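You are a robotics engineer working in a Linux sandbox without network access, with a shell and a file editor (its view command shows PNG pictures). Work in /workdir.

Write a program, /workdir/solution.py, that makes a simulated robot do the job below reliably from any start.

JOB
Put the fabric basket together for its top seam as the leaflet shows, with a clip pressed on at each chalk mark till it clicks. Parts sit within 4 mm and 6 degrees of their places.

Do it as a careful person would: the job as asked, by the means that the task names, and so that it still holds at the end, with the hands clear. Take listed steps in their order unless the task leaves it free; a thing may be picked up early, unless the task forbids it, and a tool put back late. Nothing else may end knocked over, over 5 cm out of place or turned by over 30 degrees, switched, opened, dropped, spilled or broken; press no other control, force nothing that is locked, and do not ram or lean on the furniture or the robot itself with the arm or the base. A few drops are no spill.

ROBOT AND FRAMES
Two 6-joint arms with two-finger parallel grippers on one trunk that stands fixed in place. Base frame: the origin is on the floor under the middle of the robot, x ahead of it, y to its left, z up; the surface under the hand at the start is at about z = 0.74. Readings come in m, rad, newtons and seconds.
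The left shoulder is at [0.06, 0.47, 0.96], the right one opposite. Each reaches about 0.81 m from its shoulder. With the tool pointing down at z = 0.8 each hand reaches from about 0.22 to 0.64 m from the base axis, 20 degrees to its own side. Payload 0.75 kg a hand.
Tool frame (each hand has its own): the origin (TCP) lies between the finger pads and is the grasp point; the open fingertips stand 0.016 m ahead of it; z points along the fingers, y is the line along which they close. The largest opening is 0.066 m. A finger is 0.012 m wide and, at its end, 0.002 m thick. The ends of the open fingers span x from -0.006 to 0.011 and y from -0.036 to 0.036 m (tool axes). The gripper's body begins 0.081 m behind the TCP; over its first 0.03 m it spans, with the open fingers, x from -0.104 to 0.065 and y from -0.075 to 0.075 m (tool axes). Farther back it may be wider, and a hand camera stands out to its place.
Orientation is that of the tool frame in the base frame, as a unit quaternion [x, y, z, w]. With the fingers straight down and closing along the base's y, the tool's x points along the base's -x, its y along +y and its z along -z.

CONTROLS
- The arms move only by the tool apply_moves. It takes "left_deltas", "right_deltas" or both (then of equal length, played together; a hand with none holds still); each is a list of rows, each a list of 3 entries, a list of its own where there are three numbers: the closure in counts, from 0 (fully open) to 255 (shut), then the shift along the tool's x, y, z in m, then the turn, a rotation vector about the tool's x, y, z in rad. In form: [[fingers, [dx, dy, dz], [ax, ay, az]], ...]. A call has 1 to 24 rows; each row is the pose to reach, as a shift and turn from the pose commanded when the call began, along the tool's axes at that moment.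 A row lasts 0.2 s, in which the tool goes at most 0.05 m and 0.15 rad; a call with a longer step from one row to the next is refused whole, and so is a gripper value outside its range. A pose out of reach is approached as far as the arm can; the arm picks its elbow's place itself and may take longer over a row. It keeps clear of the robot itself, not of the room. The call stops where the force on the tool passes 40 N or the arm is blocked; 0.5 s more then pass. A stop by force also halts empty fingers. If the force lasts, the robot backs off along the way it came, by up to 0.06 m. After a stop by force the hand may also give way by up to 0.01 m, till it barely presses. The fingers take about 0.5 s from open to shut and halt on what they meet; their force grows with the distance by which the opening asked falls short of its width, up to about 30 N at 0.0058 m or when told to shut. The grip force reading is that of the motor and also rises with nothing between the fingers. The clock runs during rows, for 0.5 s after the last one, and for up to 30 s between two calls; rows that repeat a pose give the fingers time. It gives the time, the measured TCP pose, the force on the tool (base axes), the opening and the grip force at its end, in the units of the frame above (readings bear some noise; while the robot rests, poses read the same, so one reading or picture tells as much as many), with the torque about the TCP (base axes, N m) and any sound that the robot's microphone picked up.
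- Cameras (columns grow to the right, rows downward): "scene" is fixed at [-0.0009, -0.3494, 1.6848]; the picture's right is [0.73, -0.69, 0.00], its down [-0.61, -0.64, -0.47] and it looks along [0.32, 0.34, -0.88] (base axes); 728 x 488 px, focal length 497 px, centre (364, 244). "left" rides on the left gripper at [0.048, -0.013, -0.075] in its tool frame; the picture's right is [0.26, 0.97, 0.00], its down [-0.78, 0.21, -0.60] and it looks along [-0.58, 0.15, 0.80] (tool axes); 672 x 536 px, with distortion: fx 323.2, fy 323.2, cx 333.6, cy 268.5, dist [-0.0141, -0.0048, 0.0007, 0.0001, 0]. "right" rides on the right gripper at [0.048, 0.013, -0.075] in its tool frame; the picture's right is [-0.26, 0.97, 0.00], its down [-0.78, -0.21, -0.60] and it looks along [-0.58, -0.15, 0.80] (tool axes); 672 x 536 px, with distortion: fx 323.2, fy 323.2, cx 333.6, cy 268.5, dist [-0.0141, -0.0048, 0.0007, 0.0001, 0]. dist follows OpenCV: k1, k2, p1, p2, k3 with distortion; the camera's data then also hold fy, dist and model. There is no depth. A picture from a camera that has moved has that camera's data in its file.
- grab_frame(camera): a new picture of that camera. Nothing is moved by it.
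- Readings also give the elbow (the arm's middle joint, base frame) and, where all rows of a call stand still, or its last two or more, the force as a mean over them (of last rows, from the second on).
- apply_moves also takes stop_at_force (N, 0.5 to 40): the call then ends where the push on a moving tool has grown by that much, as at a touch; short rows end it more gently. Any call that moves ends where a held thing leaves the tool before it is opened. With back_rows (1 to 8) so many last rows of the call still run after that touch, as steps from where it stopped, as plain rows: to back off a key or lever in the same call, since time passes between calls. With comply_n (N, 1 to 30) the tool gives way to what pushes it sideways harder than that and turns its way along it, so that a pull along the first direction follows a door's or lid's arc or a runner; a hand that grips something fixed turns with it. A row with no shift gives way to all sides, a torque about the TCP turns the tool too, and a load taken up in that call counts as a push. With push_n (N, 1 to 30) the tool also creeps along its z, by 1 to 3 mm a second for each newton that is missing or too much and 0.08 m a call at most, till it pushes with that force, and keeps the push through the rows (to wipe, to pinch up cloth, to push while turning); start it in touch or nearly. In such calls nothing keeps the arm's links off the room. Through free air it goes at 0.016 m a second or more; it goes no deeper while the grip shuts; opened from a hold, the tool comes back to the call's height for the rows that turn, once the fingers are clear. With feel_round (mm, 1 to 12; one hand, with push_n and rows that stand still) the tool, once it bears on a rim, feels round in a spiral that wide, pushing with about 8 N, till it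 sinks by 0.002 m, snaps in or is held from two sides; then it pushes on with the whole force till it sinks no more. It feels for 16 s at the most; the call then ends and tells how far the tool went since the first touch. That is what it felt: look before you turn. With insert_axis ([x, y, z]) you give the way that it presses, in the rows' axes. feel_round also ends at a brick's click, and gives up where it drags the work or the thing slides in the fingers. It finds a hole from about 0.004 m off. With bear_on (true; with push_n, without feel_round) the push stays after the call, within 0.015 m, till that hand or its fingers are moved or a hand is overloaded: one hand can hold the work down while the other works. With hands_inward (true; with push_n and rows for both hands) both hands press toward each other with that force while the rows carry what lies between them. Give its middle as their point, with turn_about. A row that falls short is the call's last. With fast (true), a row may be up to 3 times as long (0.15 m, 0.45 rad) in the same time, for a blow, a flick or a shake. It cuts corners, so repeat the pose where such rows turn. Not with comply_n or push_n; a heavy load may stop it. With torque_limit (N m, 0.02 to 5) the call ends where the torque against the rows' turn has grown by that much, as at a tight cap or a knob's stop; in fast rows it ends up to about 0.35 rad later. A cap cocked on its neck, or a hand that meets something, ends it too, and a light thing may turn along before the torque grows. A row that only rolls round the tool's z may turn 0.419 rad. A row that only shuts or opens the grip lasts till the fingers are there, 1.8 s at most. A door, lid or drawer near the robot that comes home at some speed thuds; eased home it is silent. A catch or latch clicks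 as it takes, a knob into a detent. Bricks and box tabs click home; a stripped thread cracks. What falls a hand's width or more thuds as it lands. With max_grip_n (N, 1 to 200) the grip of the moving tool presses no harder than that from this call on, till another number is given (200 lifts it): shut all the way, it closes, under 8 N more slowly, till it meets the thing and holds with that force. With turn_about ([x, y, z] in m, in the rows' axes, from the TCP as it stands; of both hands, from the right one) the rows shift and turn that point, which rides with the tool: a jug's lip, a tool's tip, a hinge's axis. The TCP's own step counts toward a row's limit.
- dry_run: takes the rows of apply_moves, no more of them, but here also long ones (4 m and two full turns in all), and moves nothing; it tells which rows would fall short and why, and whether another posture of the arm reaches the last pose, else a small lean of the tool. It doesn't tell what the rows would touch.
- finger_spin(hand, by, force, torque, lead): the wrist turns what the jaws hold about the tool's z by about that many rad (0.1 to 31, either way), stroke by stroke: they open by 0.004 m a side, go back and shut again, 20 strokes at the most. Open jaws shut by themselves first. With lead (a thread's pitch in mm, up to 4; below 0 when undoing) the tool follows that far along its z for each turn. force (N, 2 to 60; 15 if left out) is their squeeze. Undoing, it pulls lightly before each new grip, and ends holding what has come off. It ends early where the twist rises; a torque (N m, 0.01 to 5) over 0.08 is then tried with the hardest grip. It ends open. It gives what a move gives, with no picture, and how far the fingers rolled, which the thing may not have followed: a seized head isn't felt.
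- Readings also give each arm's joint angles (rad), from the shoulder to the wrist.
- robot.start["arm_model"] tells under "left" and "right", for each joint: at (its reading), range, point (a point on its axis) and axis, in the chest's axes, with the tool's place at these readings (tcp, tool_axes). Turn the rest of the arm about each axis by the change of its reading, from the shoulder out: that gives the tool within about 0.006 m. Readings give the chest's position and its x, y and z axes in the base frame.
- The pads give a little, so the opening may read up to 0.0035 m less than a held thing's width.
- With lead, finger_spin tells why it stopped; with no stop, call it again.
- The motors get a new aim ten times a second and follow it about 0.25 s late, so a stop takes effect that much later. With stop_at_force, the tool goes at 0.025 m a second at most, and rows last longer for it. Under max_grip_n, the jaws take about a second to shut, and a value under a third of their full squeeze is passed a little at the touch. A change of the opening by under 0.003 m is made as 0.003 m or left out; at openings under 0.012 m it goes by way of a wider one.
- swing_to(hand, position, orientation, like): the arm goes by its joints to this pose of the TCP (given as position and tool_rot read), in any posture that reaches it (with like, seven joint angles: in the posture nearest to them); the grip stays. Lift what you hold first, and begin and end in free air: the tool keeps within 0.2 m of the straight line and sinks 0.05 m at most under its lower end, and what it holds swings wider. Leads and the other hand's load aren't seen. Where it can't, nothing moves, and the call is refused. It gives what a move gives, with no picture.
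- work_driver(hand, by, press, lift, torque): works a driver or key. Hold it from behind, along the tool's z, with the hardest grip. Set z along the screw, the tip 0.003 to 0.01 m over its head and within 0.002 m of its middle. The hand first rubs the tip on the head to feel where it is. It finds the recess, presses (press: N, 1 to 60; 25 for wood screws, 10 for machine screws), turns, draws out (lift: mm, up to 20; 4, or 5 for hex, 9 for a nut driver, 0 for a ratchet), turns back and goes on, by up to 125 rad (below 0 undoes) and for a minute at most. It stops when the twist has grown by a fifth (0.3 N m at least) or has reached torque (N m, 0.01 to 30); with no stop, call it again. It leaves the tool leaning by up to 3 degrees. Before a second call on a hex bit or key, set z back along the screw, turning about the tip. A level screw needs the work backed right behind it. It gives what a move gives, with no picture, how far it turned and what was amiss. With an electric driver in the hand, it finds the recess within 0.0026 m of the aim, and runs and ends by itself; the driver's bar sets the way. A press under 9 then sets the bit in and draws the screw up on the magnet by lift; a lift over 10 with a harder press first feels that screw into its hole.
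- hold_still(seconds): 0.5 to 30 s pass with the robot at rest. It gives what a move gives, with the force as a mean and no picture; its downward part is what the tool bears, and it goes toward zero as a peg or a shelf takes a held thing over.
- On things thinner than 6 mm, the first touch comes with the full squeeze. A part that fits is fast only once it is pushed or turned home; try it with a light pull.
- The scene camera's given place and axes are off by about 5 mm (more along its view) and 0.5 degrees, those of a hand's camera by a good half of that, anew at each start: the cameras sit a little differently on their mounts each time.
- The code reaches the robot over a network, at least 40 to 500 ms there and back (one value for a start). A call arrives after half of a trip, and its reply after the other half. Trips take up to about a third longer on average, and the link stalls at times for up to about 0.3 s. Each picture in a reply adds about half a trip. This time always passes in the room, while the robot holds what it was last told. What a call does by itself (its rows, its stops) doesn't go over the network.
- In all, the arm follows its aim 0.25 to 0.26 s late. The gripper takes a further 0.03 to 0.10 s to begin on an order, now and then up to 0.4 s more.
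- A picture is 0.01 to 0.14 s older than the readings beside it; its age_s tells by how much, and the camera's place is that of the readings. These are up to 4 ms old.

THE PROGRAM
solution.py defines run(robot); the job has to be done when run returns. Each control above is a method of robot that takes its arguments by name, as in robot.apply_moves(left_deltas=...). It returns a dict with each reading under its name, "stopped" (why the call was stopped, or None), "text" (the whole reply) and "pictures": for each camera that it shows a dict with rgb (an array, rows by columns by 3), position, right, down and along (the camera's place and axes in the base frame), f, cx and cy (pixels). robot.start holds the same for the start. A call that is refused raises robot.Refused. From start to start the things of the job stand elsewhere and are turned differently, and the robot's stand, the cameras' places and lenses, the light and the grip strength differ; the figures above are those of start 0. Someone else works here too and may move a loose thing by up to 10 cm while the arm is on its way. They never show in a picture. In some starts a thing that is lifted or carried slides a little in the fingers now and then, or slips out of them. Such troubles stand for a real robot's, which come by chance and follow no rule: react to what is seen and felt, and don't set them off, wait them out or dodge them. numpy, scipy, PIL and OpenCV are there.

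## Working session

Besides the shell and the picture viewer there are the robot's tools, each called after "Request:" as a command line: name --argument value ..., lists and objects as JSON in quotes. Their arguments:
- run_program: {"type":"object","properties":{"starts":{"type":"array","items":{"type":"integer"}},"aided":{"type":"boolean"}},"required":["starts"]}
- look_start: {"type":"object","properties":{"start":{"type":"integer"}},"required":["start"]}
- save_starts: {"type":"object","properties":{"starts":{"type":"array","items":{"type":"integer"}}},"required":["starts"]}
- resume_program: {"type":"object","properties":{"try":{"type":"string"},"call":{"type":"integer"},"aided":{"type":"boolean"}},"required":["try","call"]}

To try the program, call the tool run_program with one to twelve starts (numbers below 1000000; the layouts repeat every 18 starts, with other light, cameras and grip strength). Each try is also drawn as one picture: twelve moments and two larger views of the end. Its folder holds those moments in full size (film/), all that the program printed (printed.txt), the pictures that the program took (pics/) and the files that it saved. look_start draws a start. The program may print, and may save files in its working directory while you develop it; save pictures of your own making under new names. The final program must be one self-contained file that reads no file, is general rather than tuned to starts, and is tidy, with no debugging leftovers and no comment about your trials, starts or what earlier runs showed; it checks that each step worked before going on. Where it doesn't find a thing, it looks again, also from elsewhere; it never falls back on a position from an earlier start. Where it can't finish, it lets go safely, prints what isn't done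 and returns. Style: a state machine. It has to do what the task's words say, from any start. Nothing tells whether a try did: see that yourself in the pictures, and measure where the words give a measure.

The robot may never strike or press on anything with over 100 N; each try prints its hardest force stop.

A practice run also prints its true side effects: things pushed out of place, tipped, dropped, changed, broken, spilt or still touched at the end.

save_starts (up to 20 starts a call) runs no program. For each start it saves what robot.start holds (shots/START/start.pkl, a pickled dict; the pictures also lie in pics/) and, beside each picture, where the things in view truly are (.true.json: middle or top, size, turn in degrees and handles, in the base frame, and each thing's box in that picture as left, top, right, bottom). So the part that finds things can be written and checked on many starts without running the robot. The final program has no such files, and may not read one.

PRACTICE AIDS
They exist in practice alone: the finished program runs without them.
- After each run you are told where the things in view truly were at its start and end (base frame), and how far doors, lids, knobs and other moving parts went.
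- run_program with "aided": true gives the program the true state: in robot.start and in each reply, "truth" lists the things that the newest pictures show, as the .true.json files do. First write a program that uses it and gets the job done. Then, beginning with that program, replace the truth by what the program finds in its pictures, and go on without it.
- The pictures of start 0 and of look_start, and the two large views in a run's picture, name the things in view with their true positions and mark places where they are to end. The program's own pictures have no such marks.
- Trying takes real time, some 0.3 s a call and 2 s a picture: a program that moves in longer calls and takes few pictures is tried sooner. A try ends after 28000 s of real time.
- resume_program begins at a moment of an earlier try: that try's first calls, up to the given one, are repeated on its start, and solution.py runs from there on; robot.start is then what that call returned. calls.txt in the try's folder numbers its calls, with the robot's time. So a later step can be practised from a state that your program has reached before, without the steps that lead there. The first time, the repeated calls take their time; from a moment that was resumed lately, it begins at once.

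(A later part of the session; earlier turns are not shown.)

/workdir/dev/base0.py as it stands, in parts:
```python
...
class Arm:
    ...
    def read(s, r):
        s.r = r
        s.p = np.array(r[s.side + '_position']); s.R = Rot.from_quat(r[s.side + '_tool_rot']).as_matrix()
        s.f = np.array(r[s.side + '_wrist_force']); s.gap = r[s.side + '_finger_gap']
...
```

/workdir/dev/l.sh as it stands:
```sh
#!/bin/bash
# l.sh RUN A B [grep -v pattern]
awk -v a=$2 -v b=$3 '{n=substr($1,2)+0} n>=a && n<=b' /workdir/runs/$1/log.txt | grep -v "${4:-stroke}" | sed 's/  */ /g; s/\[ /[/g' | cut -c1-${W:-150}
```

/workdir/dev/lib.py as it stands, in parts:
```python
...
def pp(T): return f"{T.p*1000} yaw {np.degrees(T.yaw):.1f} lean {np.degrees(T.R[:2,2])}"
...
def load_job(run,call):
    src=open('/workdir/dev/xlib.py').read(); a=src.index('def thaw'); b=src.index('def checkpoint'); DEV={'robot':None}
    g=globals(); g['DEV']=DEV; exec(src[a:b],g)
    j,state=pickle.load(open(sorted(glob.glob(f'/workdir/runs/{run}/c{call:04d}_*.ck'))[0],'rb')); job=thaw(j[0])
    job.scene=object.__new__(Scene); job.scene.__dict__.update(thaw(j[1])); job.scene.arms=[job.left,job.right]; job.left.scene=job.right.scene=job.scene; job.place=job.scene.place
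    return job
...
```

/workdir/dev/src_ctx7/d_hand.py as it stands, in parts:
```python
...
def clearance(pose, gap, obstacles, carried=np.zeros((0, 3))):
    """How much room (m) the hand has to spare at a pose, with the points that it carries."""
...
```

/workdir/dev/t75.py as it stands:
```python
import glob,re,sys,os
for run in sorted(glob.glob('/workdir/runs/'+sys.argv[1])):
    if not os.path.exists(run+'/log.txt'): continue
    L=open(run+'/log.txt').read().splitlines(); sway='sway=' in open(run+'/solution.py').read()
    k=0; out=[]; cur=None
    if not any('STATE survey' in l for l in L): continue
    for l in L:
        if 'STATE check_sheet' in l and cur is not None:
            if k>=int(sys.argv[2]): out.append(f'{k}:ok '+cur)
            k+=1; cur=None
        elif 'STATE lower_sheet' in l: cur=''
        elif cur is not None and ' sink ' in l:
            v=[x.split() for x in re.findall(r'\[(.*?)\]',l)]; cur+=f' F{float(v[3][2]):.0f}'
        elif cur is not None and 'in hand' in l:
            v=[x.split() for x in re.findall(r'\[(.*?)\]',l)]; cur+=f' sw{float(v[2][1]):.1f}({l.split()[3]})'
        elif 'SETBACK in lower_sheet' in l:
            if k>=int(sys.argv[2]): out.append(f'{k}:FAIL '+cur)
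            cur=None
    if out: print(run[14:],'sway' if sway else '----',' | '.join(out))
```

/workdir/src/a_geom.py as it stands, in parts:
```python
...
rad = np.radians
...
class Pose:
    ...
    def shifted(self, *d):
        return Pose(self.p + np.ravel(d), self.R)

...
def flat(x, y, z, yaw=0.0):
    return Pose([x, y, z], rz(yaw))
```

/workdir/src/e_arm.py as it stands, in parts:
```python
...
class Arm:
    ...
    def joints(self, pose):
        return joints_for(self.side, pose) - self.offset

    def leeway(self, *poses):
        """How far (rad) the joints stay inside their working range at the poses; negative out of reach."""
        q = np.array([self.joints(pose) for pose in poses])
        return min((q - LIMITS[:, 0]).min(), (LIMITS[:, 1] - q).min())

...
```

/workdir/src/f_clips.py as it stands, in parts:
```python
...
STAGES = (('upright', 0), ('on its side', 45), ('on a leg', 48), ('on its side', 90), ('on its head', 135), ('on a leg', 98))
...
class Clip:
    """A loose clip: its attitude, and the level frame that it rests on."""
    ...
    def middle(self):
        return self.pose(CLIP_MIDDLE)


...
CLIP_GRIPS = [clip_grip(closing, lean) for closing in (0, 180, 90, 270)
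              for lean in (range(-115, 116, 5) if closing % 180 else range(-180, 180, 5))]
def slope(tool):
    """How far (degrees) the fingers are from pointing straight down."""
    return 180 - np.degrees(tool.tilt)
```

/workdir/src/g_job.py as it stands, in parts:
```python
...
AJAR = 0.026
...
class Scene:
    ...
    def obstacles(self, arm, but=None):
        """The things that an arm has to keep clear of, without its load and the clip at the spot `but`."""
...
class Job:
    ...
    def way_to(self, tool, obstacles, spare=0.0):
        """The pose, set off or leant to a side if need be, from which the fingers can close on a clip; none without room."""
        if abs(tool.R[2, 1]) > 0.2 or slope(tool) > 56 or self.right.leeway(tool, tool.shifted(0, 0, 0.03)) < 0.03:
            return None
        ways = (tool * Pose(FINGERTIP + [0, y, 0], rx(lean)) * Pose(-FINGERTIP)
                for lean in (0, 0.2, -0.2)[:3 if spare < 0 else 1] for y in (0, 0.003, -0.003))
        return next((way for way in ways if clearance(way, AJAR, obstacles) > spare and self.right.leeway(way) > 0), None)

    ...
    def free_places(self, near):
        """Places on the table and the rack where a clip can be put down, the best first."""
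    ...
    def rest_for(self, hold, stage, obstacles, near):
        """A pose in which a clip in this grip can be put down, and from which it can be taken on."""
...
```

```bash
cd /workdir; cat > dev/t76.py <<'E'
exec(open('/workdir/dev/lib.py').read())
for run,call,att,base in (('038_start70',402,'on a leg',flat(.4188,-.0671,.74,rad(-76.5))),('038_start66',502,'on a leg',flat(.2716,-.0197,.74,rad(76.5)))):
    job=load_job(run,call); arm=job.right; sc=job.scene; rack=job.place['rack']
    clip=Clip(att,base); sc.spots=[p for p in sc.spots if np.linalg.norm(p-clip.middle)>0.03]; spot=clip.middle.copy(); sc.spots.append(spot); pose=clip.pose
    ob=sc.obstacles(arm,spot); print(run,pp(rack),np.array(sc.spots)*1000)
    print(np.array(job.free_places(spot)[:25])[:,:2].round(3).tolist())
    for g in CLIP_GRIPS:
        t=pose*g
        if abs(t.R[2,1])>0.2 or slope(t)>62 or round(slope(g))>70: continue
        cl=[clearance(t,AJAR,[o])*1000 for o in ob]; i=np.argmin(cl)
        print(f' lean {slope(g):.0f} across {g.R[0,1]:.0f} {g.R[1,1]:.0f} slope {slope(t):.0f} leeway {arm.leeway(t,t.shifted(0,0,.03)):.2f} clear {cl[i]:.1f} {[k for k,v in globals().items() if v is ob[i][0]]} table {clearance(t,AJAR,[])*1000:.1f} q',arm.joints(t), [a for a in STAGES if job.way_to(t,ob,-0.003) and job.rest_for(g,a,ob,spot)])
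E
time python3 dev/t76.py
```

```text
038_start70 [ 449.03 -251.07  740.44] yaw 0.5 lean [0. 0.] [[ 404.97 -273.19  761.  ]
 [ 275.6  -314.53  761.  ]
 [ 371.63 -227.53  761.  ]
 [ 314.89 -248.07  761.  ]
 [ 426.09 -168.71  761.  ]
 [ 295.05  -31.44  761.  ]
 [ 419.02  -67.05  748.48]]
[[0.422, -0.066], [0.397, -0.067], [0.422, -0.041], [0.447, -0.066], [0.397, -0.042], [0.447, -0.041], [0.372, -0.067], [0.372, -0.042], [0.472, -0.066], [0.472, -0.041], [0.347, -0.067], [0.347, -0.042], [0.497, -0.066], [0.497, -0.041], [0.322, -0.067], [0.37, -0.132], [0.37, -0.152], [0.37, -0.172], [0.429, -0.211], [0.429, -0.231], [0.268, -0.133], [0.268, -0.153], [0.268, -0.173], [0.268, -0.193], [0.269, -0.213]]
 lean 40 across -1 0 slope 59 leeway 0.03 clear -9.7 ['RACK'] table -9.7 q [ 1.12  0.81  1.83 -1.97  0.8   2.53] []
 lean 45 across -1 0 slope 54 leeway 0.13 clear -9.0 ['RACK'] table -0.7 q [ 1.1   0.78  1.82 -1.87  0.71  2.42] []
 lean 50 across -1 0 slope 49 leeway 0.27 clear -0.1 ['RACK'] table 1.0 q [ 1.07  0.75  1.79 -1.73  0.62  2.26] [('upright', 0), ('on a leg', 48), ('on a leg', 98)]
 lean 55 across -1 0 slope 44 leeway 0.26 clear 1.3 ['RACK'] table 1.3 q [ 1.05  0.73  1.76 -1.54  0.56  2.05] [('on a leg', 48), ('on a leg', 98)]
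 lean 60 across -1 0 slope 39 leeway 0.22 clear 1.6 ['RACK'] table 1.6 q [ 1.03  0.72  1.72 -1.3   0.52  1.81] [('on a leg', 48), ('on a leg', 98)]
 lean 65 across -1 0 slope 34 leeway 0.21 clear 1.9 ['RACK'] table 1.9 q [ 1.    0.72  1.68 -1.03  0.51  1.53] [('on a leg', 48), ('on a leg', 98)]
 lean 70 across -1 0 slope 29 leeway 0.24 clear 2.2 ['RACK'] table 2.2 q [ 0.98  0.72  1.62 -0.78  0.54  1.27] [('on a leg', 48), ('on a leg', 98)]
 lean 70 across 1 -0 slope 29 leeway 0.23 clear 2.2 ['RACK'] table 2.2 q [ 0.99  0.72  1.64 -0.8   0.53 -1.84] [('on a leg', 48), ('on a leg', 98)]
 lean 65 across 1 -0 slope 34 leeway 0.21 clear 1.9 ['RACK'] table 1.9 q [ 1.01  0.72  1.69 -1.06  0.51 -1.57] [('on a leg', 48), ('on a leg', 98)]
 lean 60 across 1 -0 slope 39 leeway 0.22 clear 1.6 ['RACK'] table 1.6 q [ 1.03  0.72  1.74 -1.32  0.52 -1.3 ] [('on a leg', 48), ('on a leg', 98)]
 lean 55 across 1 -0 slope 44 leeway 0.26 clear -1.0 ['RACK'] table -1.0 q [ 1.06  0.74  1.77 -1.56  0.56 -1.05] [('upright', 0)]
 lean 50 across 1 -0 slope 49 leeway 0.26 clear -14.0 ['RACK'] table -14.0 q [ 1.08  0.76  1.8  -1.74  0.63 -0.86] []
 lean 45 across 1 -0 slope 54 leeway 0.12 clear -26.8 ['RACK'] table -26.8 q [ 1.1   0.79  1.82 -1.88  0.72 -0.7 ] []
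 lean 40 across 1 -0 slope 59 leeway 0.02 clear -39.5 ['RACK'] table -39.5 q [ 1.12  0.82  1.83 -1.98  0.81 -0.59] []
038_start66 [ 397.51 -206.83  740.58] yaw -0.1 lean [0. 0.] [[271.38 -19.65 748.48]]
[[0.273, -0.022], [0.298, -0.022], [0.298, 0.003], [0.273, 0.003], [0.323, -0.022], [0.323, 0.003], [0.348, -0.022], [0.348, 0.003], [0.373, -0.022], [0.373, 0.003], [0.248, -0.022], [0.248, 0.003], [0.398, -0.022], [0.398, 0.003], [0.423, -0.022], [0.423, 0.003], [0.448, -0.022], [0.448, 0.003], [0.32, -0.087], [0.32, -0.107], [0.218, -0.086], [0.32, -0.127], [0.218, -0.106], [0.378, -0.087], [0.32, -0.147]]
 lean 40 across -1 0 slope 59 leeway -0.08 clear -9.7 ['RACK'] table -9.7 q [ 0.8   1.23  0.83  0.81  1.69 -2.31] []
 lean 45 across -1 0 slope 54 leeway -0.02 clear -9.2 ['RACK'] table -0.7 q [ 0.82  1.17  0.9   0.75  1.61 -2.32] []
 lean 50 across -1 0 slope 49 leeway 0.04 clear -0.3 ['RACK'] table 1.0 q [ 0.83  1.11  0.97  0.7   1.54 -2.31] [('upright', 0), ('on a leg', 48), ('on a leg', 98)]
 lean 55 across -1 0 slope 44 leeway 0.09 clear 1.3 ['RACK'] table 1.3 q [ 0.86  1.06  1.04  0.64  1.46 -2.3 ] [('on a leg', 48), ('on a leg', 98)]
 lean 60 across -1 0 slope 39 leeway 0.14 clear 1.6 ['RACK'] table 1.6 q [ 0.88  1.01  1.09  0.58  1.39 -2.28] [('on a leg', 48), ('on a leg', 98)]
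 lean 65 across -1 0 slope 34 leeway 0.19 clear 1.9 ['RACK'] table 1.9 q [ 0.9   0.96  1.15  0.52  1.32 -2.25] [('on a leg', 48), ('on a leg', 98)]
 lean 70 across -1 0 slope 29 leeway 0.23 clear 2.2 ['RACK'] table 2.2 q [ 0.93  0.92  1.2   0.46  1.25 -2.22] [('on a leg', 48), ('on a leg', 98)]
 lean 70 across 1 -0 slope 29 leeway 0.22 clear 2.2 ['RACK'] table 2.2 q [0.92 0.93 1.18 0.45 1.25 0.92] [('on a leg', 48), ('on a leg', 98)]
 lean 65 across 1 -0 slope 34 leeway 0.17 clear -5.6 ['RACK'] table 1.9 q [0.9  0.98 1.13 0.52 1.32 0.88] [('on a leg', 48), ('on a leg', 98)]
 lean 60 across 1 -0 slope 39 leeway 0.13 clear -9.1 ['RACK'] table 1.6 q [0.87 1.02 1.08 0.58 1.39 0.86] []
 lean 55 across 1 -0 slope 44 leeway 0.08 clear -9.4 ['RACK'] table -1.0 q [0.85 1.07 1.02 0.64 1.47 0.84] []
 lean 50 across 1 -0 slope 49 leeway 0.02 clear -14.0 ['RACK'] table -14.0 q [0.83 1.13 0.95 0.69 1.54 0.83] []
 lean 45 across 1 -0 slope 54 leeway -0.04 clear -26.8 ['RACK'] table -26.8 q [0.81 1.19 0.88 0.75 1.62 0.83] []
 lean 40 across 1 -0 slope 59 leeway -0.10 clear -39.5 ['RACK'] table -39.5 q [0.8  1.25 0.8  0.81 1.7  0.83] []
real	0m9.082s
user	0m9.018s
sys	0m0.124s
```

```bash
cd /workdir; W=170 dev/l.sh 038_start68 120 162 zzzz; ls runs/038_start68/d01[2-6]*.jpg | xargs -n1 basename | tr '\n' ' '
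```

```text
[120] in hand 0.99 73 [3.4 -1.55 -0.01] rot [-0.31 -1.67 -0.41]
[126] locate shell 0 0.87 225 [449.12 -522.62 740.11] yaw -0.2 lean [0.04 0.22]
[126] learn [449.19 -522.39 740.11] yaw -0.1 lean [0.03 0.19] [-0.02 -0.05 0.49 0.5 -0.15 -3.1 ]
[128] locate shell 0 0.78 242 [449.92 -521.7 740.25] yaw -0.1 lean [-0.22 0.11]
[128] learn [450.09 -521.64 740.22] yaw 0.0 lean [-0.18 0.09] [-0.02 0.03 0.39 0.52 -0.09 -3.18]
[131] locate shell 0 0.89 295 [449.77 -522.51 738.95] yaw -0.0 lean [-0.25 -0.04]
[131] learn [449.65 -522.6 739.11] yaw -0.1 lean [-0.2 -0.01] [-0.01 0.07 0.31 0.48 0. -3.05]
[131] STATE take_sheet t=301
[134] rack 0.96 93 [0.28 1.7 -0.88] rot [0.08 0.1 0.18]
[134] sheet 0.99 74 [-0.69 0.98 1.01] rot [0.42 0.04 0.08]
[137] stroke [-0.68 -0.25 0.64] [-5.48 4.2 7.44]
[138] stroke [0.02 0.15 0.33] [-1.41 -0.15 0.31]
[139] grasp [41. 0. 89.] rot [180. -0. 0.] [0.05 0.55 -3.86] rot [-0.25 -0.01 0.06] 0.0014
[140] lifted [-0.64 -0.53 -7.38] [2.1 0.7 -4.3]
[140] STATE put_sheet t=324
[143] basket 0.85 151 [-0.3 0.22 0.4 ] rot [-0.14 0.06 -0.12]
[143] in hand 0.89 65 [9.65 -0.67 -3.28] rot [-0.27 -3.53 -0.12]
[144] stroke [-0.26 0.37 0.33] [-1.28 -0.12 0.57]
[145] stroke [0.16 0.8 -0.12] [0.72 -0.2 0.65]
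[146] stroke [-0.2 0.31 0.04] [0.64 -2.32 0.61]
[147] in hand 0.96 73 [3.91 0.2 -3.58] rot [0.45 -1.94 -0.2 ]
[147] gap 0.76 117 [0.25 0.5 0. ]
[148] stroke [0.06 -0.03 0.1 ] [-2.53 2.07 4.2 ]
[149] gap 0.79 16 [-0.5 0.5 -0. ]
[149] miss [2.69 0.47 -2.65]
[149] STATE lower_sheet t=340
[150] sink [0.46 0.06 1.24] [2.38 -4.05 -4.38] [-1.1 -0.5 5.5]
[152] sink [0.19 0.45 1.18] [2.06 -2.08 -2.77] [-1.4 1.5 5.1]
[153] gap 0.78 51 [-2. -0.75 0. ]
[153] in hand 0.53 20 [-1.44 -0.16 -0.1 ] rot [-0.07 0.78 -0.22]
[153] miss [-3.12 -0.02 18.89]
[154] ## stopped in row 17 (right hand): the force on the tool changed by as much as was asked; the commanded pose now lies on the row's line, as far along as the tool go
[154] SETBACK in lower_sheet: stopped in row 17 (right hand): the force on the tool changed by as much as was asked; the commanded pose now lies on the row's line, as far
[154] STATE recover t=351
[156] STATE put_sheet t=354
[158] basket 0.66 127 [-0.78 -0.21 0.62] rot [0.03 -0.01 -0.48]
[158] in hand 0.28 21 [-0.09 0.14 0.47] rot [0. 0.01 -0. ]
[158] SETBACK in put_sheet: the part does not hang in the hand as it should
[158] STATE recover t=356
[159] STATE put_sheet t=358
[161] basket 0.64 125 [-0.24 0.11 0.06] rot [0.01 -0.04 -0.01]
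[161] in hand 0.27 21 [2.15 0.12 -0.05] rot [0.01 -0.77 0.08]
[161] SETBACK in put_sheet: the part does not hang in the hand as it should
[161] STATE recover t=359
[162] STATE find_basket t=362
d0120_held.jpg d0126_shell.jpg d0128_shell.jpg d0131_shell.jpg d0134_sheet.jpg d0143_basket.jpg d0143_held.jpg d0147_held.jpg d0147_over.jpg d0149_over.jpg d0153_held.jpg d0153_over.jpg d0158_basket.jpg d0158_held.jpg d0161_basket.jpg d0161_held.jpg d0164_shell.jpg d0166_basket.jpg d0166_held.jpg d0169_basket.jpg d0169_held.jpg 
```

```bash
cd /workdir; W=170 dev/l.sh 038_start57 22 114 zzzz | grep -v "^\[1[0-9]\]"; ls runs/038_start57/d0[01]*.jpg | xargs -n1 basename | tr '\n' ' '
```

```text
[22] locate lining 0 0.95 149 [490.65 372.3 744.65] yaw 86.8 lean [-0.12 0.19]
[25] before 0.51 80 [0.69 5.48 0.01] rot [0.28 -0.02 0.59]
[25] SETBACK in take_insert: the lining is no longer there
[25] STATE recover t=60
[26] STATE take_insert t=63
[29] locate lining 0 0.95 170 [488.8 427.02 744.15] yaw 86.3 lean [0.69 0.29]
[31] locate lining 1 0.94 149 [488.09 427.12 744.53] yaw 86.8 lean [0.05 0.16]
[34] before 0.93 141 [-0.56 0.81 1.37] rot [0.04 0.5 -0.01]
[35] stroke [2.35 2.63 -2.69] [21.8 -14.02 3.22]
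[36] stroke [0.26 0.26 0.38] [-1.01 0.85 2.89]
[37] grasp [54.3 62.3 88. ] rot [180. -0. 0.] [0.17 0.7 -1.46] rot [-0.11 -0.05 -0.01] 0.002
[38] STATE put_insert t=86
[40] in hand 0.85 66 [-0.77 1.48 0.65] rot [0.73 0.66 0.05]
[40] mouth 0.81 64 [-0.39 -0.54 0.19] rot [-0. 0. -0.17]
[41] stroke [-4.22 -4.42 -2.77] [-8.02 18.55 -7.36]
[42] stroke [-2.15 -0.55 -0.5 ] [-2.85 3.18 -4.74]
[43] stroke [-0.02 -2.49 -0.04] [0.29 -2.48 -4.54]
[44] in hand 0.87 68 [0.07 0.06 0.13] rot [0.01 -0.03 0.05]
[44] mouth 0.91 53 [-0.28 -6.09 -0.01] rot [0.05 -0.01 -0.09]
[44] miss [2.26 -6.42 109.39] rot [0.2 -0.04 0.4 ] [6.04 2.97 109.4 ]
[44] TRUE basket shell [0.44, 0.083, 0.79] -84.0 0 [0.74, 0.84]
[44] TRUE striped lining [0.44, 0.086, 0.896] -84.0 1 [0.847, 0.946]
[44] TRUE base pad [0.301, 0.312, 0.765] -103.0 0 [0.748, 0.782]
[45] stroke [0.78 1.83 -1.2 ] [2.55 2.71 0.53]
[46] stroke [0.27 -0.24 0.33] [-0.17 -0.56 1.99]
[47] in hand 0.86 67 [0.05 -0.2 0.27] rot [-0.14 -0.03 -0. ]
[47] mouth 0.88 51 [0.93 -2.39 -0.01] rot [0.02 -0. -0.3 ]
[47] miss [1.27 -2.29 108.72] rot [-0.13 -0.04 0.18] [2.1 1.5 108.72]
[47] TRUE basket shell [0.44, 0.083, 0.79] -84.0 0 [0.74, 0.84]
[47] TRUE striped lining [0.433, 0.084, 0.895] -84.0 1 [0.845, 0.945]
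[47] TRUE base pad [0.301, 0.312, 0.765] -103.0 0 [0.748, 0.782]
[48] stroke [-0.52 -1.19 0.02] [-2.18 0.92 -4.61]
[49] stroke [-1.6 0.05 -0.12] [3.34 1.04 -0.41]
[50] stroke [-0.62 1.01 0.17] [-0.73 -0.46 -0.59]
[51] in hand 0.68 53 [0.06 -0.06 0.12] rot [-0.06 -0.05 -0.01]
[51] mouth 0.83 53 [-0.34 -0.34 -0. ] rot [0. -0.01 0.09]
[51] miss [-1.42 -0.81 108.71] rot [0.01 -0.05 -0.06] [0.95 -1.31 108.71]
[51] TRUE basket shell [0.44, 0.083, 0.79] -84.0 0 [0.74, 0.84]
[51] TRUE striped lining [0.431, 0.081, 0.896] -85.0 1 [0.846, 0.946]
[51] TRUE base pad [0.301, 0.312, 0.765] -103.0 0 [0.748, 0.782]
[51] STATE lower_lining t=112
[52] sink [3.23 0.44 13.1 ] [-15.04 -20.01 -4.78] [0.5 0.1 22.1]
[52] SETBACK in lower_lining: it does not go in
[52] STATE recover t=116
[53] STATE put_insert t=118
[55] in hand 0.86 67 [0.45 0.56 0.27] rot [0.16 -0.29 -0.04]
[55] mouth 0.84 65 [0. 4.37 -0.03] rot [-0.03 -0. 0.44]
[56] stroke [-1.53 0.44 -1.28] [-0.25 3.2 -1.8 ]
[57] stroke [0.83 1.64 -0.74] [3.94 4.81 4.28]
[58] stroke [-0.31 -0.03 -0.63] [0.01 0.42 -4.51]
[59] in hand 0.87 61 [3.5 0.35 -1.08] rot [0.06 -3.17 -0.19]
[59] mouth 0.80 20 [-0.1 -3.01 -0.01] rot [0.02 -0. 0.14]
[59] miss [3.38 -3.06 108.95] rot [0.09 -3.16 -0.08] [2.6 3.72 108.95]
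[59] TRUE basket shell [0.44, 0.083, 0.79] -84.0 0 [0.74, 0.84]
[59] TRUE striped lining [0.435, 0.084, 0.894] -84.0 3 [0.84, 0.948]
[59] TRUE base pad [0.301, 0.312, 0.765] -103.0 0 [0.748, 0.782]
[60] stroke [0.81 0.67 0.92] [-3.71 -2.54 -1.99]
[61] stroke [-1. -0.39 -0.04] [3.18 -3.74 -3.23]
[62] stroke [-0.36 -1.11 1.21] [-1.15 0.25 -1.73]
[63] in hand 0.65 46 [0.1 -0.49 0.31] rot [-0.13 0.19 0.18]
[63] mouth 0.92 55 [0.72 -1.12 -0. ] rot [0.02 -0. -0.25]
[63] miss [1.78 -1.6 106.98] rot [-0.02 -0.07 0.35] [1.35 1.96 106.98]
[63] TRUE basket shell [0.44, 0.083, 0.79] -84.0 0 [0.74, 0.84]
[63] TRUE striped lining [0.433, 0.084, 0.891] -84.0 1 [0.842, 0.941]
[63] TRUE base pad [0.301, 0.312, 0.765] -103.0 0 [0.748, 0.782]
[64] stroke [0.91 0.55 -0.08] [-2.56 -0.92 -2.14]
[65] stroke [-0.64 -0.55 0.06] [1.63 -2.33 -0.67]
[66] in hand 0.69 49 [0.13 -0.29 0.41] rot [-0.06 0.17 0.16]
[66] mouth 0.85 55 [-0.06 -0.08 -0.01] rot [0.01 -0.01 -0.22]
[66] miss [0.4 -0.77 108.91] rot [0.14 0.07 0.26] [0.69 0.5 108.91]
[66] TRUE basket shell [0.44, 0.083, 0.79] -84.0 0 [0.74, 0.84]
[66] TRUE striped lining [0.432, 0.083, 0.894] -84.0 1 [0.845, 0.942]
[66] TRUE base pad [0.301, 0.312, 0.765] -103.0 0 [0.748, 0.782]
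[66] STATE lower_lining t=140
[67] sink [4.69 -0.12 16.06] [-20.33 -15.46 6.12] [-0.3 1.8 20.5]
[67] SETBACK in lower_lining: it does not go in
[67] STATE recover t=144
[68] STATE find_basket t=146
[71] locate shell 0 0.96 218 [435.28 83.57 740.21] yaw -83.9 lean [-0.4 -0. ]
[72] STATE put_insert t=159
[74] in hand 0.96 67 [1.6 -0.41 0.36] rot [-0.26 -0.44 0.24]
[74] mouth 0.78 61 [-1.82 0.4 0.14] rot [-0. -0.01 -0.25]
[75] stroke [-0.37 1.81 -0.61] [3.15 -2.39 -5.77]
[76] stroke [-0.35 0.05 -0.46] [1.1 4.58 4.36]
[77] in hand 0.96 68 [0.05 0.07 -0.23] rot [-0.01 -0.16 -0.04]
[77] mouth 0.94 59 [0.2 -1.02 0.08] rot [-0. 0.01 -0.23]
[77] miss [0.19 -1.29 109.6 ] rot [-0.27 -0.06 -0.06] [1.27 0.32 109.6 ]
[77] TRUE basket shell [0.441, 0.082, 0.79] -84.0 0 [0.74, 0.84]
[77] TRUE striped lining [0.441, 0.082, 0.894] -84.0 1 [0.844, 0.944]
[77] TRUE base pad [0.301, 0.312, 0.765] -103.0 0 [0.748, 0.782]
[77] STATE lower_lining t=168
[78] sink [-0.38 0.72 0.93] [-0.91 3.24 -3.84] [-0.7 -0.9 2.2]
[79] sink [0.21 0.02 1.23] [0.13 2.4 -5.46] [0.5 -0.8 2.9]
[81] sink [-0.11 0.07 1.75] [-1.14 1.04 0.75] [0.7 -0.7 3.4]
[84] STATE check_insert t=182
[86] locate shell 0 0.92 208 [444.18 89.66 739.87] yaw -83.6 lean [0.14 0.11]
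[86] check 0.96 112 [-0.35 -0.26 -0.7 ] rot [-0.15 0.12 -0.09]
[86] TRUE basket shell [0.44, 0.082, 0.79] -84.0 0 [0.74, 0.84]
[86] TRUE striped lining [0.439, 0.083, 0.792] -84.0 0 [0.744, 0.84]
[86] TRUE base pad [0.301, 0.312, 0.765] -103.0 0 [0.748, 0.782]
[86] STATE take_insert t=185
[88] locate pad 0 0.99 115 [300.89 317.82 750.28] yaw 77.5 lean [0.28 -0.07]
[90] locate pad 1 0.99 168 [301.48 317.3 750.25] yaw 77.6 lean [0.18 0.17]
[93] before 0.99 116 [-0.29 0.61 0.76] rot [0.44 0.38 -0.3 ]
[94] stroke [-0.16 -3.42 1.79] [2.46 14.43 1.79]
[95] stroke [0.95 0.72 0.08] [-0.62 -3.73 -0.94]
[96] stroke [0.11 -0.06 -0.01] [2.92 1.31 0.71]
[97] grasp [0. 0. 30.] rot [180. -0. 0.] [-0.27 1.01 -1.23] rot [-0.22 0.19 -0.28] 0.005
[98] STATE put_insert t=213
[101] in hand 1.00 40 [-1.15 0.92 -1.83] rot [0.58 0.52 -0.12]
[102] stroke [0.28 0.72 0.24] [2.36 -1.36 2.34]
[103] basket 0.95 37 [0.52 -1.15 -0.17] rot [0.08 -0.04 -0.07]
[103] miss [0.22 0.94 108.63] rot [-0.18 -0.09 -0.07] [0.8 -0.07 108.64]
[103] TRUE basket shell [0.44, 0.082, 0.79] -84.0 0 [0.74, 0.84]
[103] TRUE striped lining [0.439, 0.083, 0.792] -84.0 0 [0.744, 0.84]
[103] TRUE base pad [0.44, 0.081, 0.864] 96.0 0 [0.847, 0.881]
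[103] STATE lower_pad t=227
[104] sink [-0.36 -2. 1.12] [0.78 3.91 5.6 ] [0.2 -0.2 1.9]
[105] sink [-0.4 -2.27 0.63] [-1.26 4.77 -0.14] [-7. 7.1 1.4]
[106] ## stopped in row 9 (left hand): the force on the tool changed by as much as was asked; the commanded pose now lies on the row's line, as far along as the tool got 
[109] STATE check_insert t=245
[111] locate shell 0 0.78 173 [441.73 89.25 739.64] yaw -83.6 lean [0.82 0.44]
[111] check 0.50 72 [0.44 -0.64 103.03] rot [1.35 -1.81 0.32]
[111] TRUE basket shell [0.438, 0.083, 0.79] -84.0 0 [0.74, 0.84]
[111] TRUE striped lining [0.438, 0.082, 0.792] -84.0 0 [0.744, 0.84]
[111] TRUE base pad [0.44, 0.075, 0.809] 96.0 34 [0.748, 0.869]
[111] SETBACK in check_insert: the pad is not seen in the shell
[111] STATE recover t=251
[112] STATE check_insert t=253
[114] locate shell 0 0.80 170 [442.06 90.25 739.92] yaw -83.7 lean [0.41 0.05]
[114] check 0.57 82 [-1.36 -1.73 106.52] rot [0.39 0.42 0.2 ]
[114] TRUE basket shell [0.438, 0.083, 0.79] -84.0 0 [0.74, 0.84]
[114] TRUE striped lining [0.438, 0.082, 0.792] -84.0 0 [0.744, 0.84]
[114] TRUE base pad [0.44, 0.075, 0.809] 96.0 34 [0.748, 0.869]
[114] SETBACK in check_insert: the pad is not seen in the shell
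[114] STATE recover t=256
d0003_rack.jpg d0005_rack.jpg d0007_rack.jpg d0009_rack.jpg d0011_shell.jpg d0014_shell.jpg d0016_shell.jpg d0018_shell.jpg d0020_shell.jpg d0022_lining.jpg d0025_before.jpg d0029_lining.jpg d0031_lining.jpg d0034_before.jpg d0040_basket.jpg d0040_held.jpg d0044_basket.jpg d0044_held.jpg d0047_basket.jpg d0047_held.jpg d0051_basket.jpg d0051_held.jpg d0055_basket.jpg d0055_held.jpg d0059_basket.jpg d0059_held.jpg d0063_basket.jpg d0063_held.jpg d0066_basket.jpg d0066_held.jpg d0071_shell.jpg d0074_basket.jpg d0074_held.jpg d0077_basket.jpg d0077_held.jpg d0086_check.jpg d0086_shell.jpg d0088_pad.jpg d0090_pad.jpg d0093_before.jpg d0101_held.jpg d0103_basket.jpg d0111_check.jpg d0111_shell.jpg d0114_check.jpg d0114_shell.jpg d0117_check.jpg d0117_shell.jpg d0120_check.jpg d0120_shell.jpg d0123_check.jpg d0123_shell.jpg d0126_check.jpg d0126_shell.jpg d0129_check.jpg d0129_shell.jpg d0132_check.jpg d0132_shell.jpg d0135_check.jpg d0135_shell.jpg 
```

```bash
cd /workdir; cd runs/038_start68; python3 ../../dev/mont.py -c 3 -s 0.75 d0143_held.jpg d0147_held.jpg d0149_over.jpg d0153_held.jpg d0158_held.jpg d0166_held.jpg; cd ../..; ls v/a.png; grep -n "^15[0-9] \|^14[0-9] " runs/038_start68/calls.txt | cut -c1-120 | head -20
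```

```text
v/a.png
140:140 323.5 s apply_moves
141:141 329.1 s apply_moves
142:142 330.2 s apply_moves
143:143 330.4 s grab_frame
144:144 333.0 s apply_moves
145:145 335.1 s apply_moves
146:146 337.2 s apply_moves
147:147 337.4 s grab_frame
148:148 339.8 s apply_moves
149:149 339.9 s grab_frame
150:150 342.0 s apply_moves
151:151 343.3 s apply_moves
152:152 346.0 s apply_moves
153:153 346.2 s grab_frame
154:154 351.2 s apply_moves
155:155 352.4 s apply_moves
156:156 353.9 s apply_moves
157:157 355.8 s apply_moves
158:158 356.0 s grab_frame
159:159 358.0 s apply_moves
```

View /workdir/v/a.png

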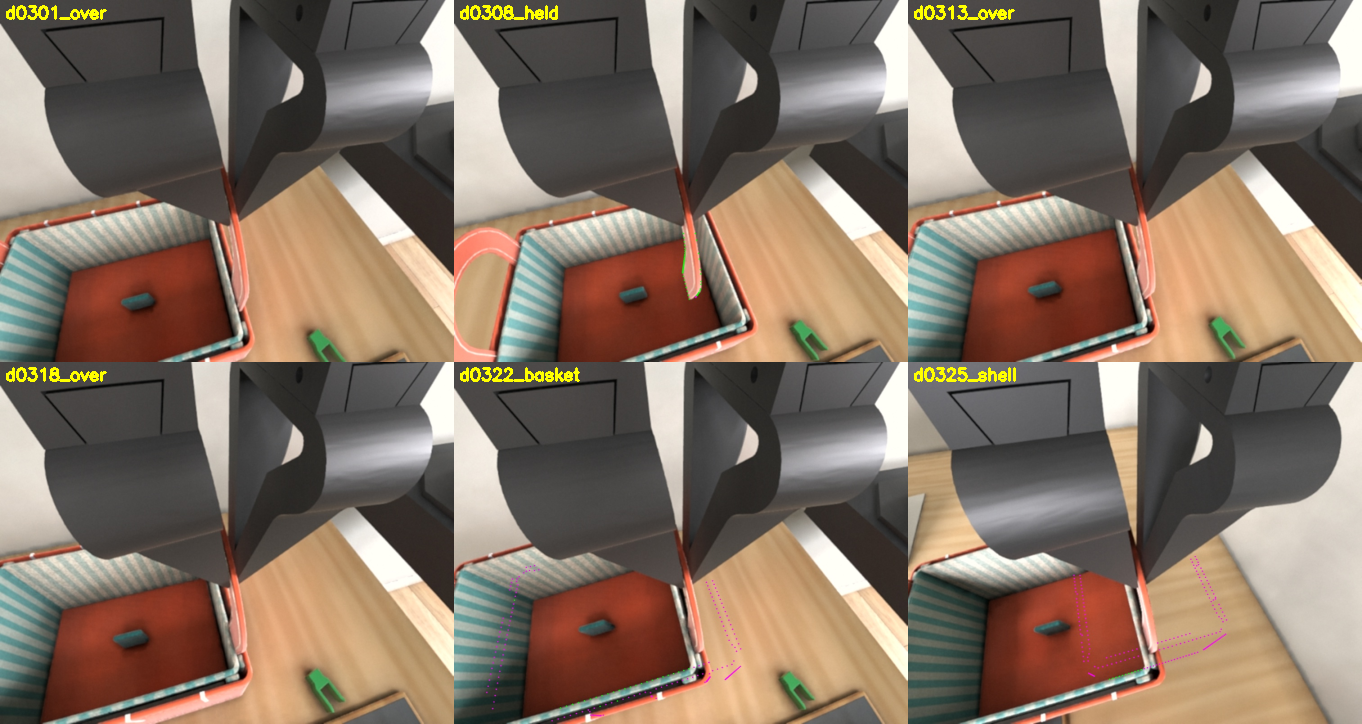

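```bash
cd /workdir; rm -rf runs/038_start68/v; R=runs/038_start68; python3 dev/mont.py -c 3 -s 0.65 $R/d0143_held.jpg $R/d0147_held.jpg $R/d0149_over.jpg $R/d0153_held.jpg $R/d0158_held.jpg $R/d0166_held.jpg; ls -la v/a.png
```

```text
-rw-r--r-- 1 agent agent 2973526 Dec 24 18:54 v/a.png
```

View /workdir/v/a.png

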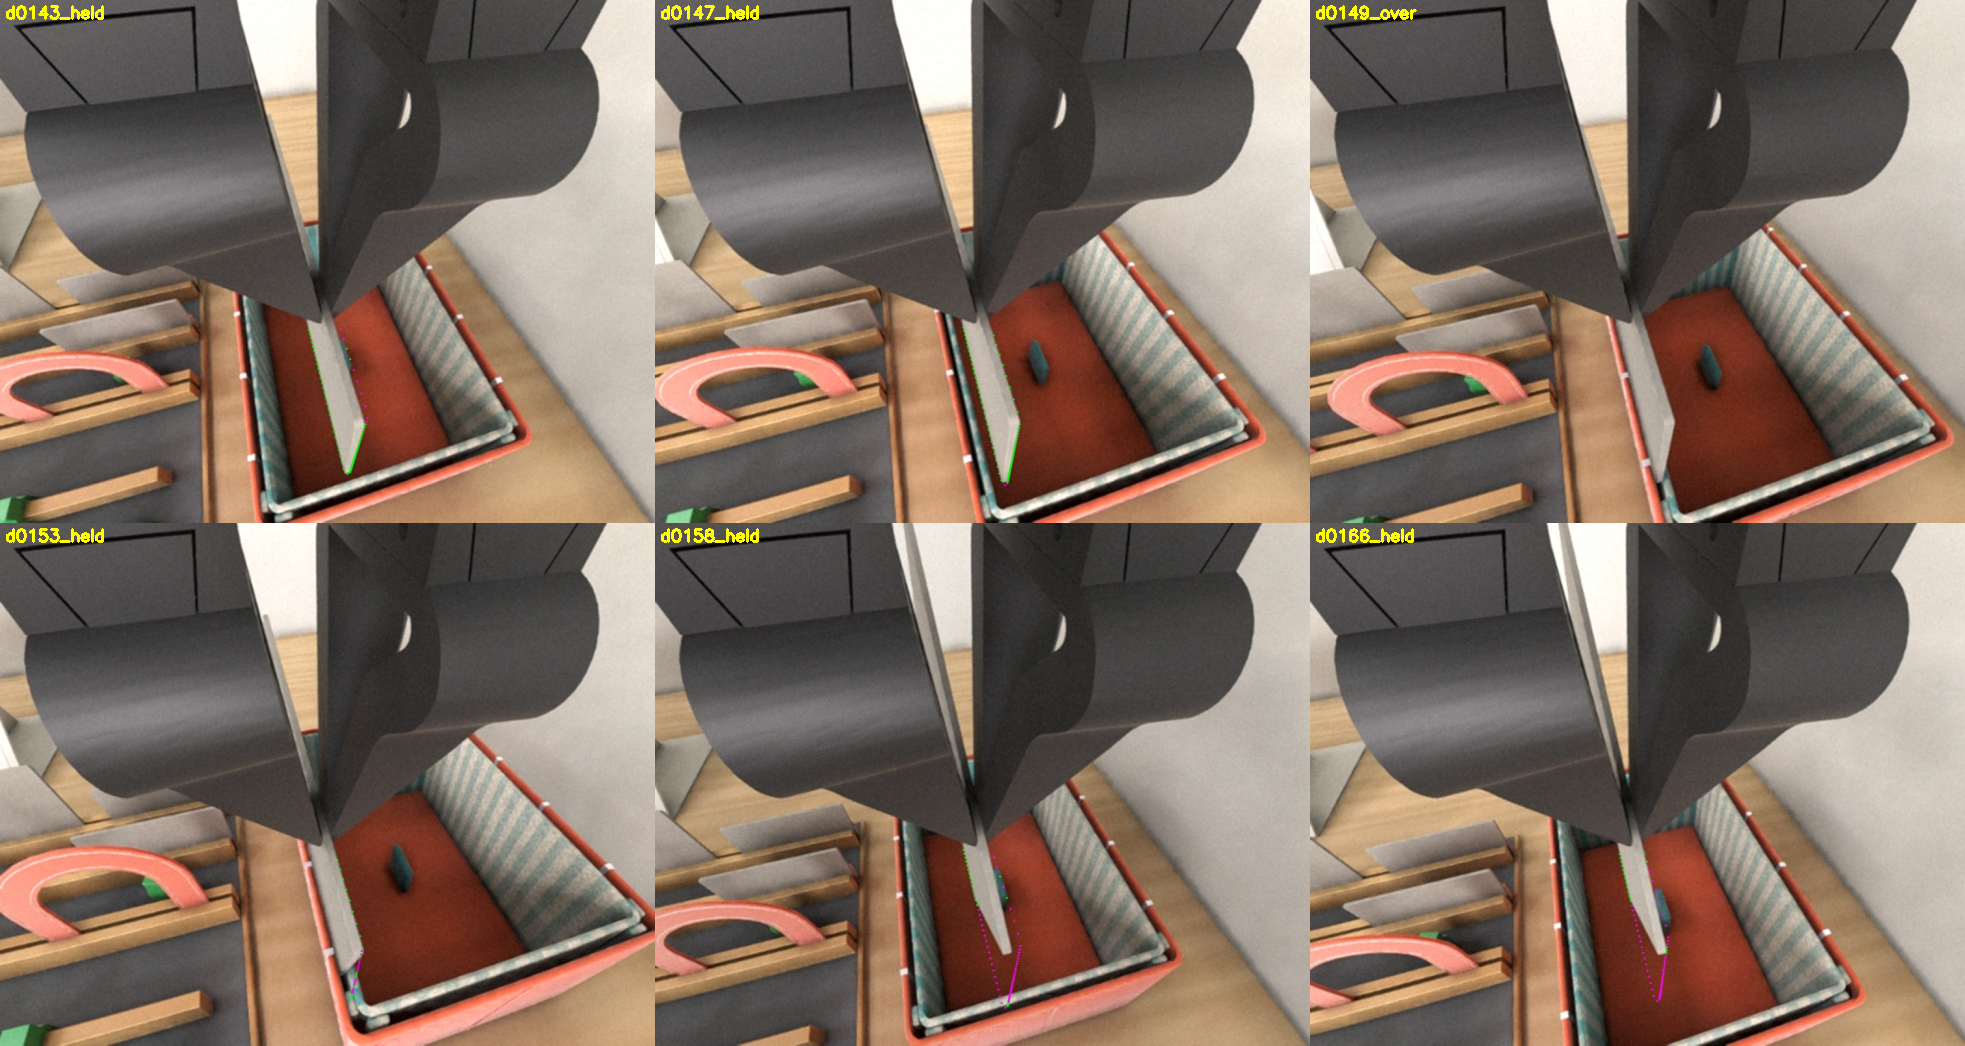

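```bash
cd /workdir; python3 dev/t75.py '038_*' 0 | sed 's/sway//' | cut -c1-260; grep -h -A1 "STATE put_sheet" runs/038_*/log.txt >/dev/null; for r in runs/038_*; do awk '/STATE put_sheet/{f=1} f&&/in hand/{gsub(/[][]/," "); printf "%s ", $(NF-1); f=0}' $r/log.txt; echo; done
```

```text
038_start54  0:ok  F3 F4 sw-0.0(0.97) F2 | 1:ok  F3 F2 sw0.0(1.00) F3 | 2:ok  F3 F2 sw0.1(0.79) F3 | 3:ok  F3 F5 sw-0.1(1.00) F4 | 4:ok  F3 F3 sw0.3(0.72) F3 | 5:ok  F4 F3 sw-0.1(0.86) F7
038_start55  0:FAIL  F3 F4 sw-3.4(1.00) | 0:ok  F3 F4 sw-0.2(1.00) F3 | 1:ok  F2 F3 sw-0.0(1.00) F2 | 2:ok  F3 F3 sw0.1(0.91) F3 | 3:ok  F3 F4 sw-0.4(0.96) F3 | 4:ok  F3 F2 sw-0.1(0.96) F4 | 5:FAIL  F2 F7 | 5:FAIL  F2 F6 sw1.1(0.62)
038_start56  0:ok  F3 F3 sw0.1(0.97) F2 | 1:ok  F3 F3 sw-0.1(1.00) F3 | 2:ok  F3 F4 sw0.0(0.84) F2 | 3:ok  F4 F4 sw-0.1(0.96) F2 | 4:ok  F2 F2 sw0.6(0.65) F3 | 5:ok  F3 F3 sw0.2(0.82) F2
038_start58  0:ok  F2 F2 sw-0.2(0.95) F3 | 1:ok  F2 F3 sw-0.6(1.00) F3 | 2:ok  F2 F3 sw0.1(0.87) F2 | 3:ok  F2 F3 sw-0.1(0.96) F3 | 4:ok  F2 F2 sw0.1(0.75) F4 | 5:ok  F3 F2 sw1.1(0.87) F3
038_start59  0:ok  F3 F3 sw0.0(0.97) F3 | 1:ok  F2 F2 sw0.1(1.00) F3 | 2:ok  F2 F3 sw0.1(0.87) F3 | 3:ok  F3 F4 sw0.0(0.94) F2 | 4:ok  F2 F3 sw0.0(0.62) F4 | 5:FAIL  F3 F15 | 5:FAIL  F3 F4 sw-5.0(0.81) | 5:ok  F3 F3 sw-0.1(0.79) F8
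038_start60  0:ok  F2 F4 sw-0.1(0.87) F3 | 1:ok  F2 F2 sw0.0(1.00) F2 | 2:ok  F2 F4 sw0.0(0.83) F4 | 3:ok  F3 F4 sw-0.2(0.88) F4 | 4:ok  F3 F2 sw0.5(0.73) F4 | 5:FAIL  F11 | 5:ok  F3 F2 sw0.1(0.87) F3
038_start62  0:ok  F3 F2 sw0.1(1.00) F2 | 1:ok  F1 F3 sw-0.1(1.00) F3 | 2:ok  F2 F2 sw0.2(0.80) F2 | 3:ok  F3 F4 sw-0.1(1.00) F2 | 4:ok  F3 F4 sw-0.3(0.73) F3 | 5:ok  F3 F4 sw0.1(0.81) F3
038_start64  0:ok  F3 F3 sw-0.0(0.97) F2 | 1:ok  F3 F2 sw0.3(0.97) F2 | 2:ok  F3 F4 sw0.2(0.87) F2 | 3:ok  F3 F4 sw-0.1(0.96) F2 | 4:ok  F2 F4 sw0.3(0.91) F3 | 5:ok  F2 F4 sw0.2(0.82) F2
038_start66  0:ok  F2 F3 sw0.1(1.00) F3 | 1:ok  F2 F3 sw-0.1(0.97) F2 | 2:ok  F2 F3 sw-0.1(0.92) F2 | 3:ok  F3 F4 sw0.0(0.96) F4 | 4:ok  F1 F3 sw0.1(0.77) F2 | 5:ok  F2 F3 sw0.2(0.74) F2
038_start68  0:FAIL  F6 F5 sw0.8(0.53)
038_start70  0:ok  F3 F3 sw0.0(0.97) F3 | 1:ok  F1 F2 sw-0.1(1.00) F3 | 2:ok  F4 F3 sw0.1(0.86) F3 | 3:ok  F2 F2 sw-0.1(0.92) F3 | 4:ok  F3 F5 sw0.2(0.94) F3 | 5:FAIL  F3 F12 | 5:ok  F3 F3 sw-0.1(0.64) F3
-0.11 -3.82 -0.24 -0.33 -0.15 -0.09 
-0.22 -0.78 -0.34 -0.39 -2.17 -0.04 -0.15 2.67 
-0.27 -0.58 -0.36 -0.35 -0.28 -0.28 

0.53 0.59 -0.69 -0.25 0.08 0.08 
0.84 0.5 -0.12 0.72 0.05 0.05 4.93 5.11 
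0.73 0.51 -0.01 0.65 0.17 -0.15 0.43 
-0.07 -0.11 -0.14 -0.1 0.05 -0.03 
-0.02 0.55 -0.2 -0.33 -0.14 -0.02 
-0.01 -0.13 -0.07 0.1 0.21 0.16 
-3.53 0.01 -0.77 0.35 0.34 0.36 0.28 0.35 -0.09 
-0.34 -0.15 -0.45 -0.21 -0.04 -0.32 6.9 
```

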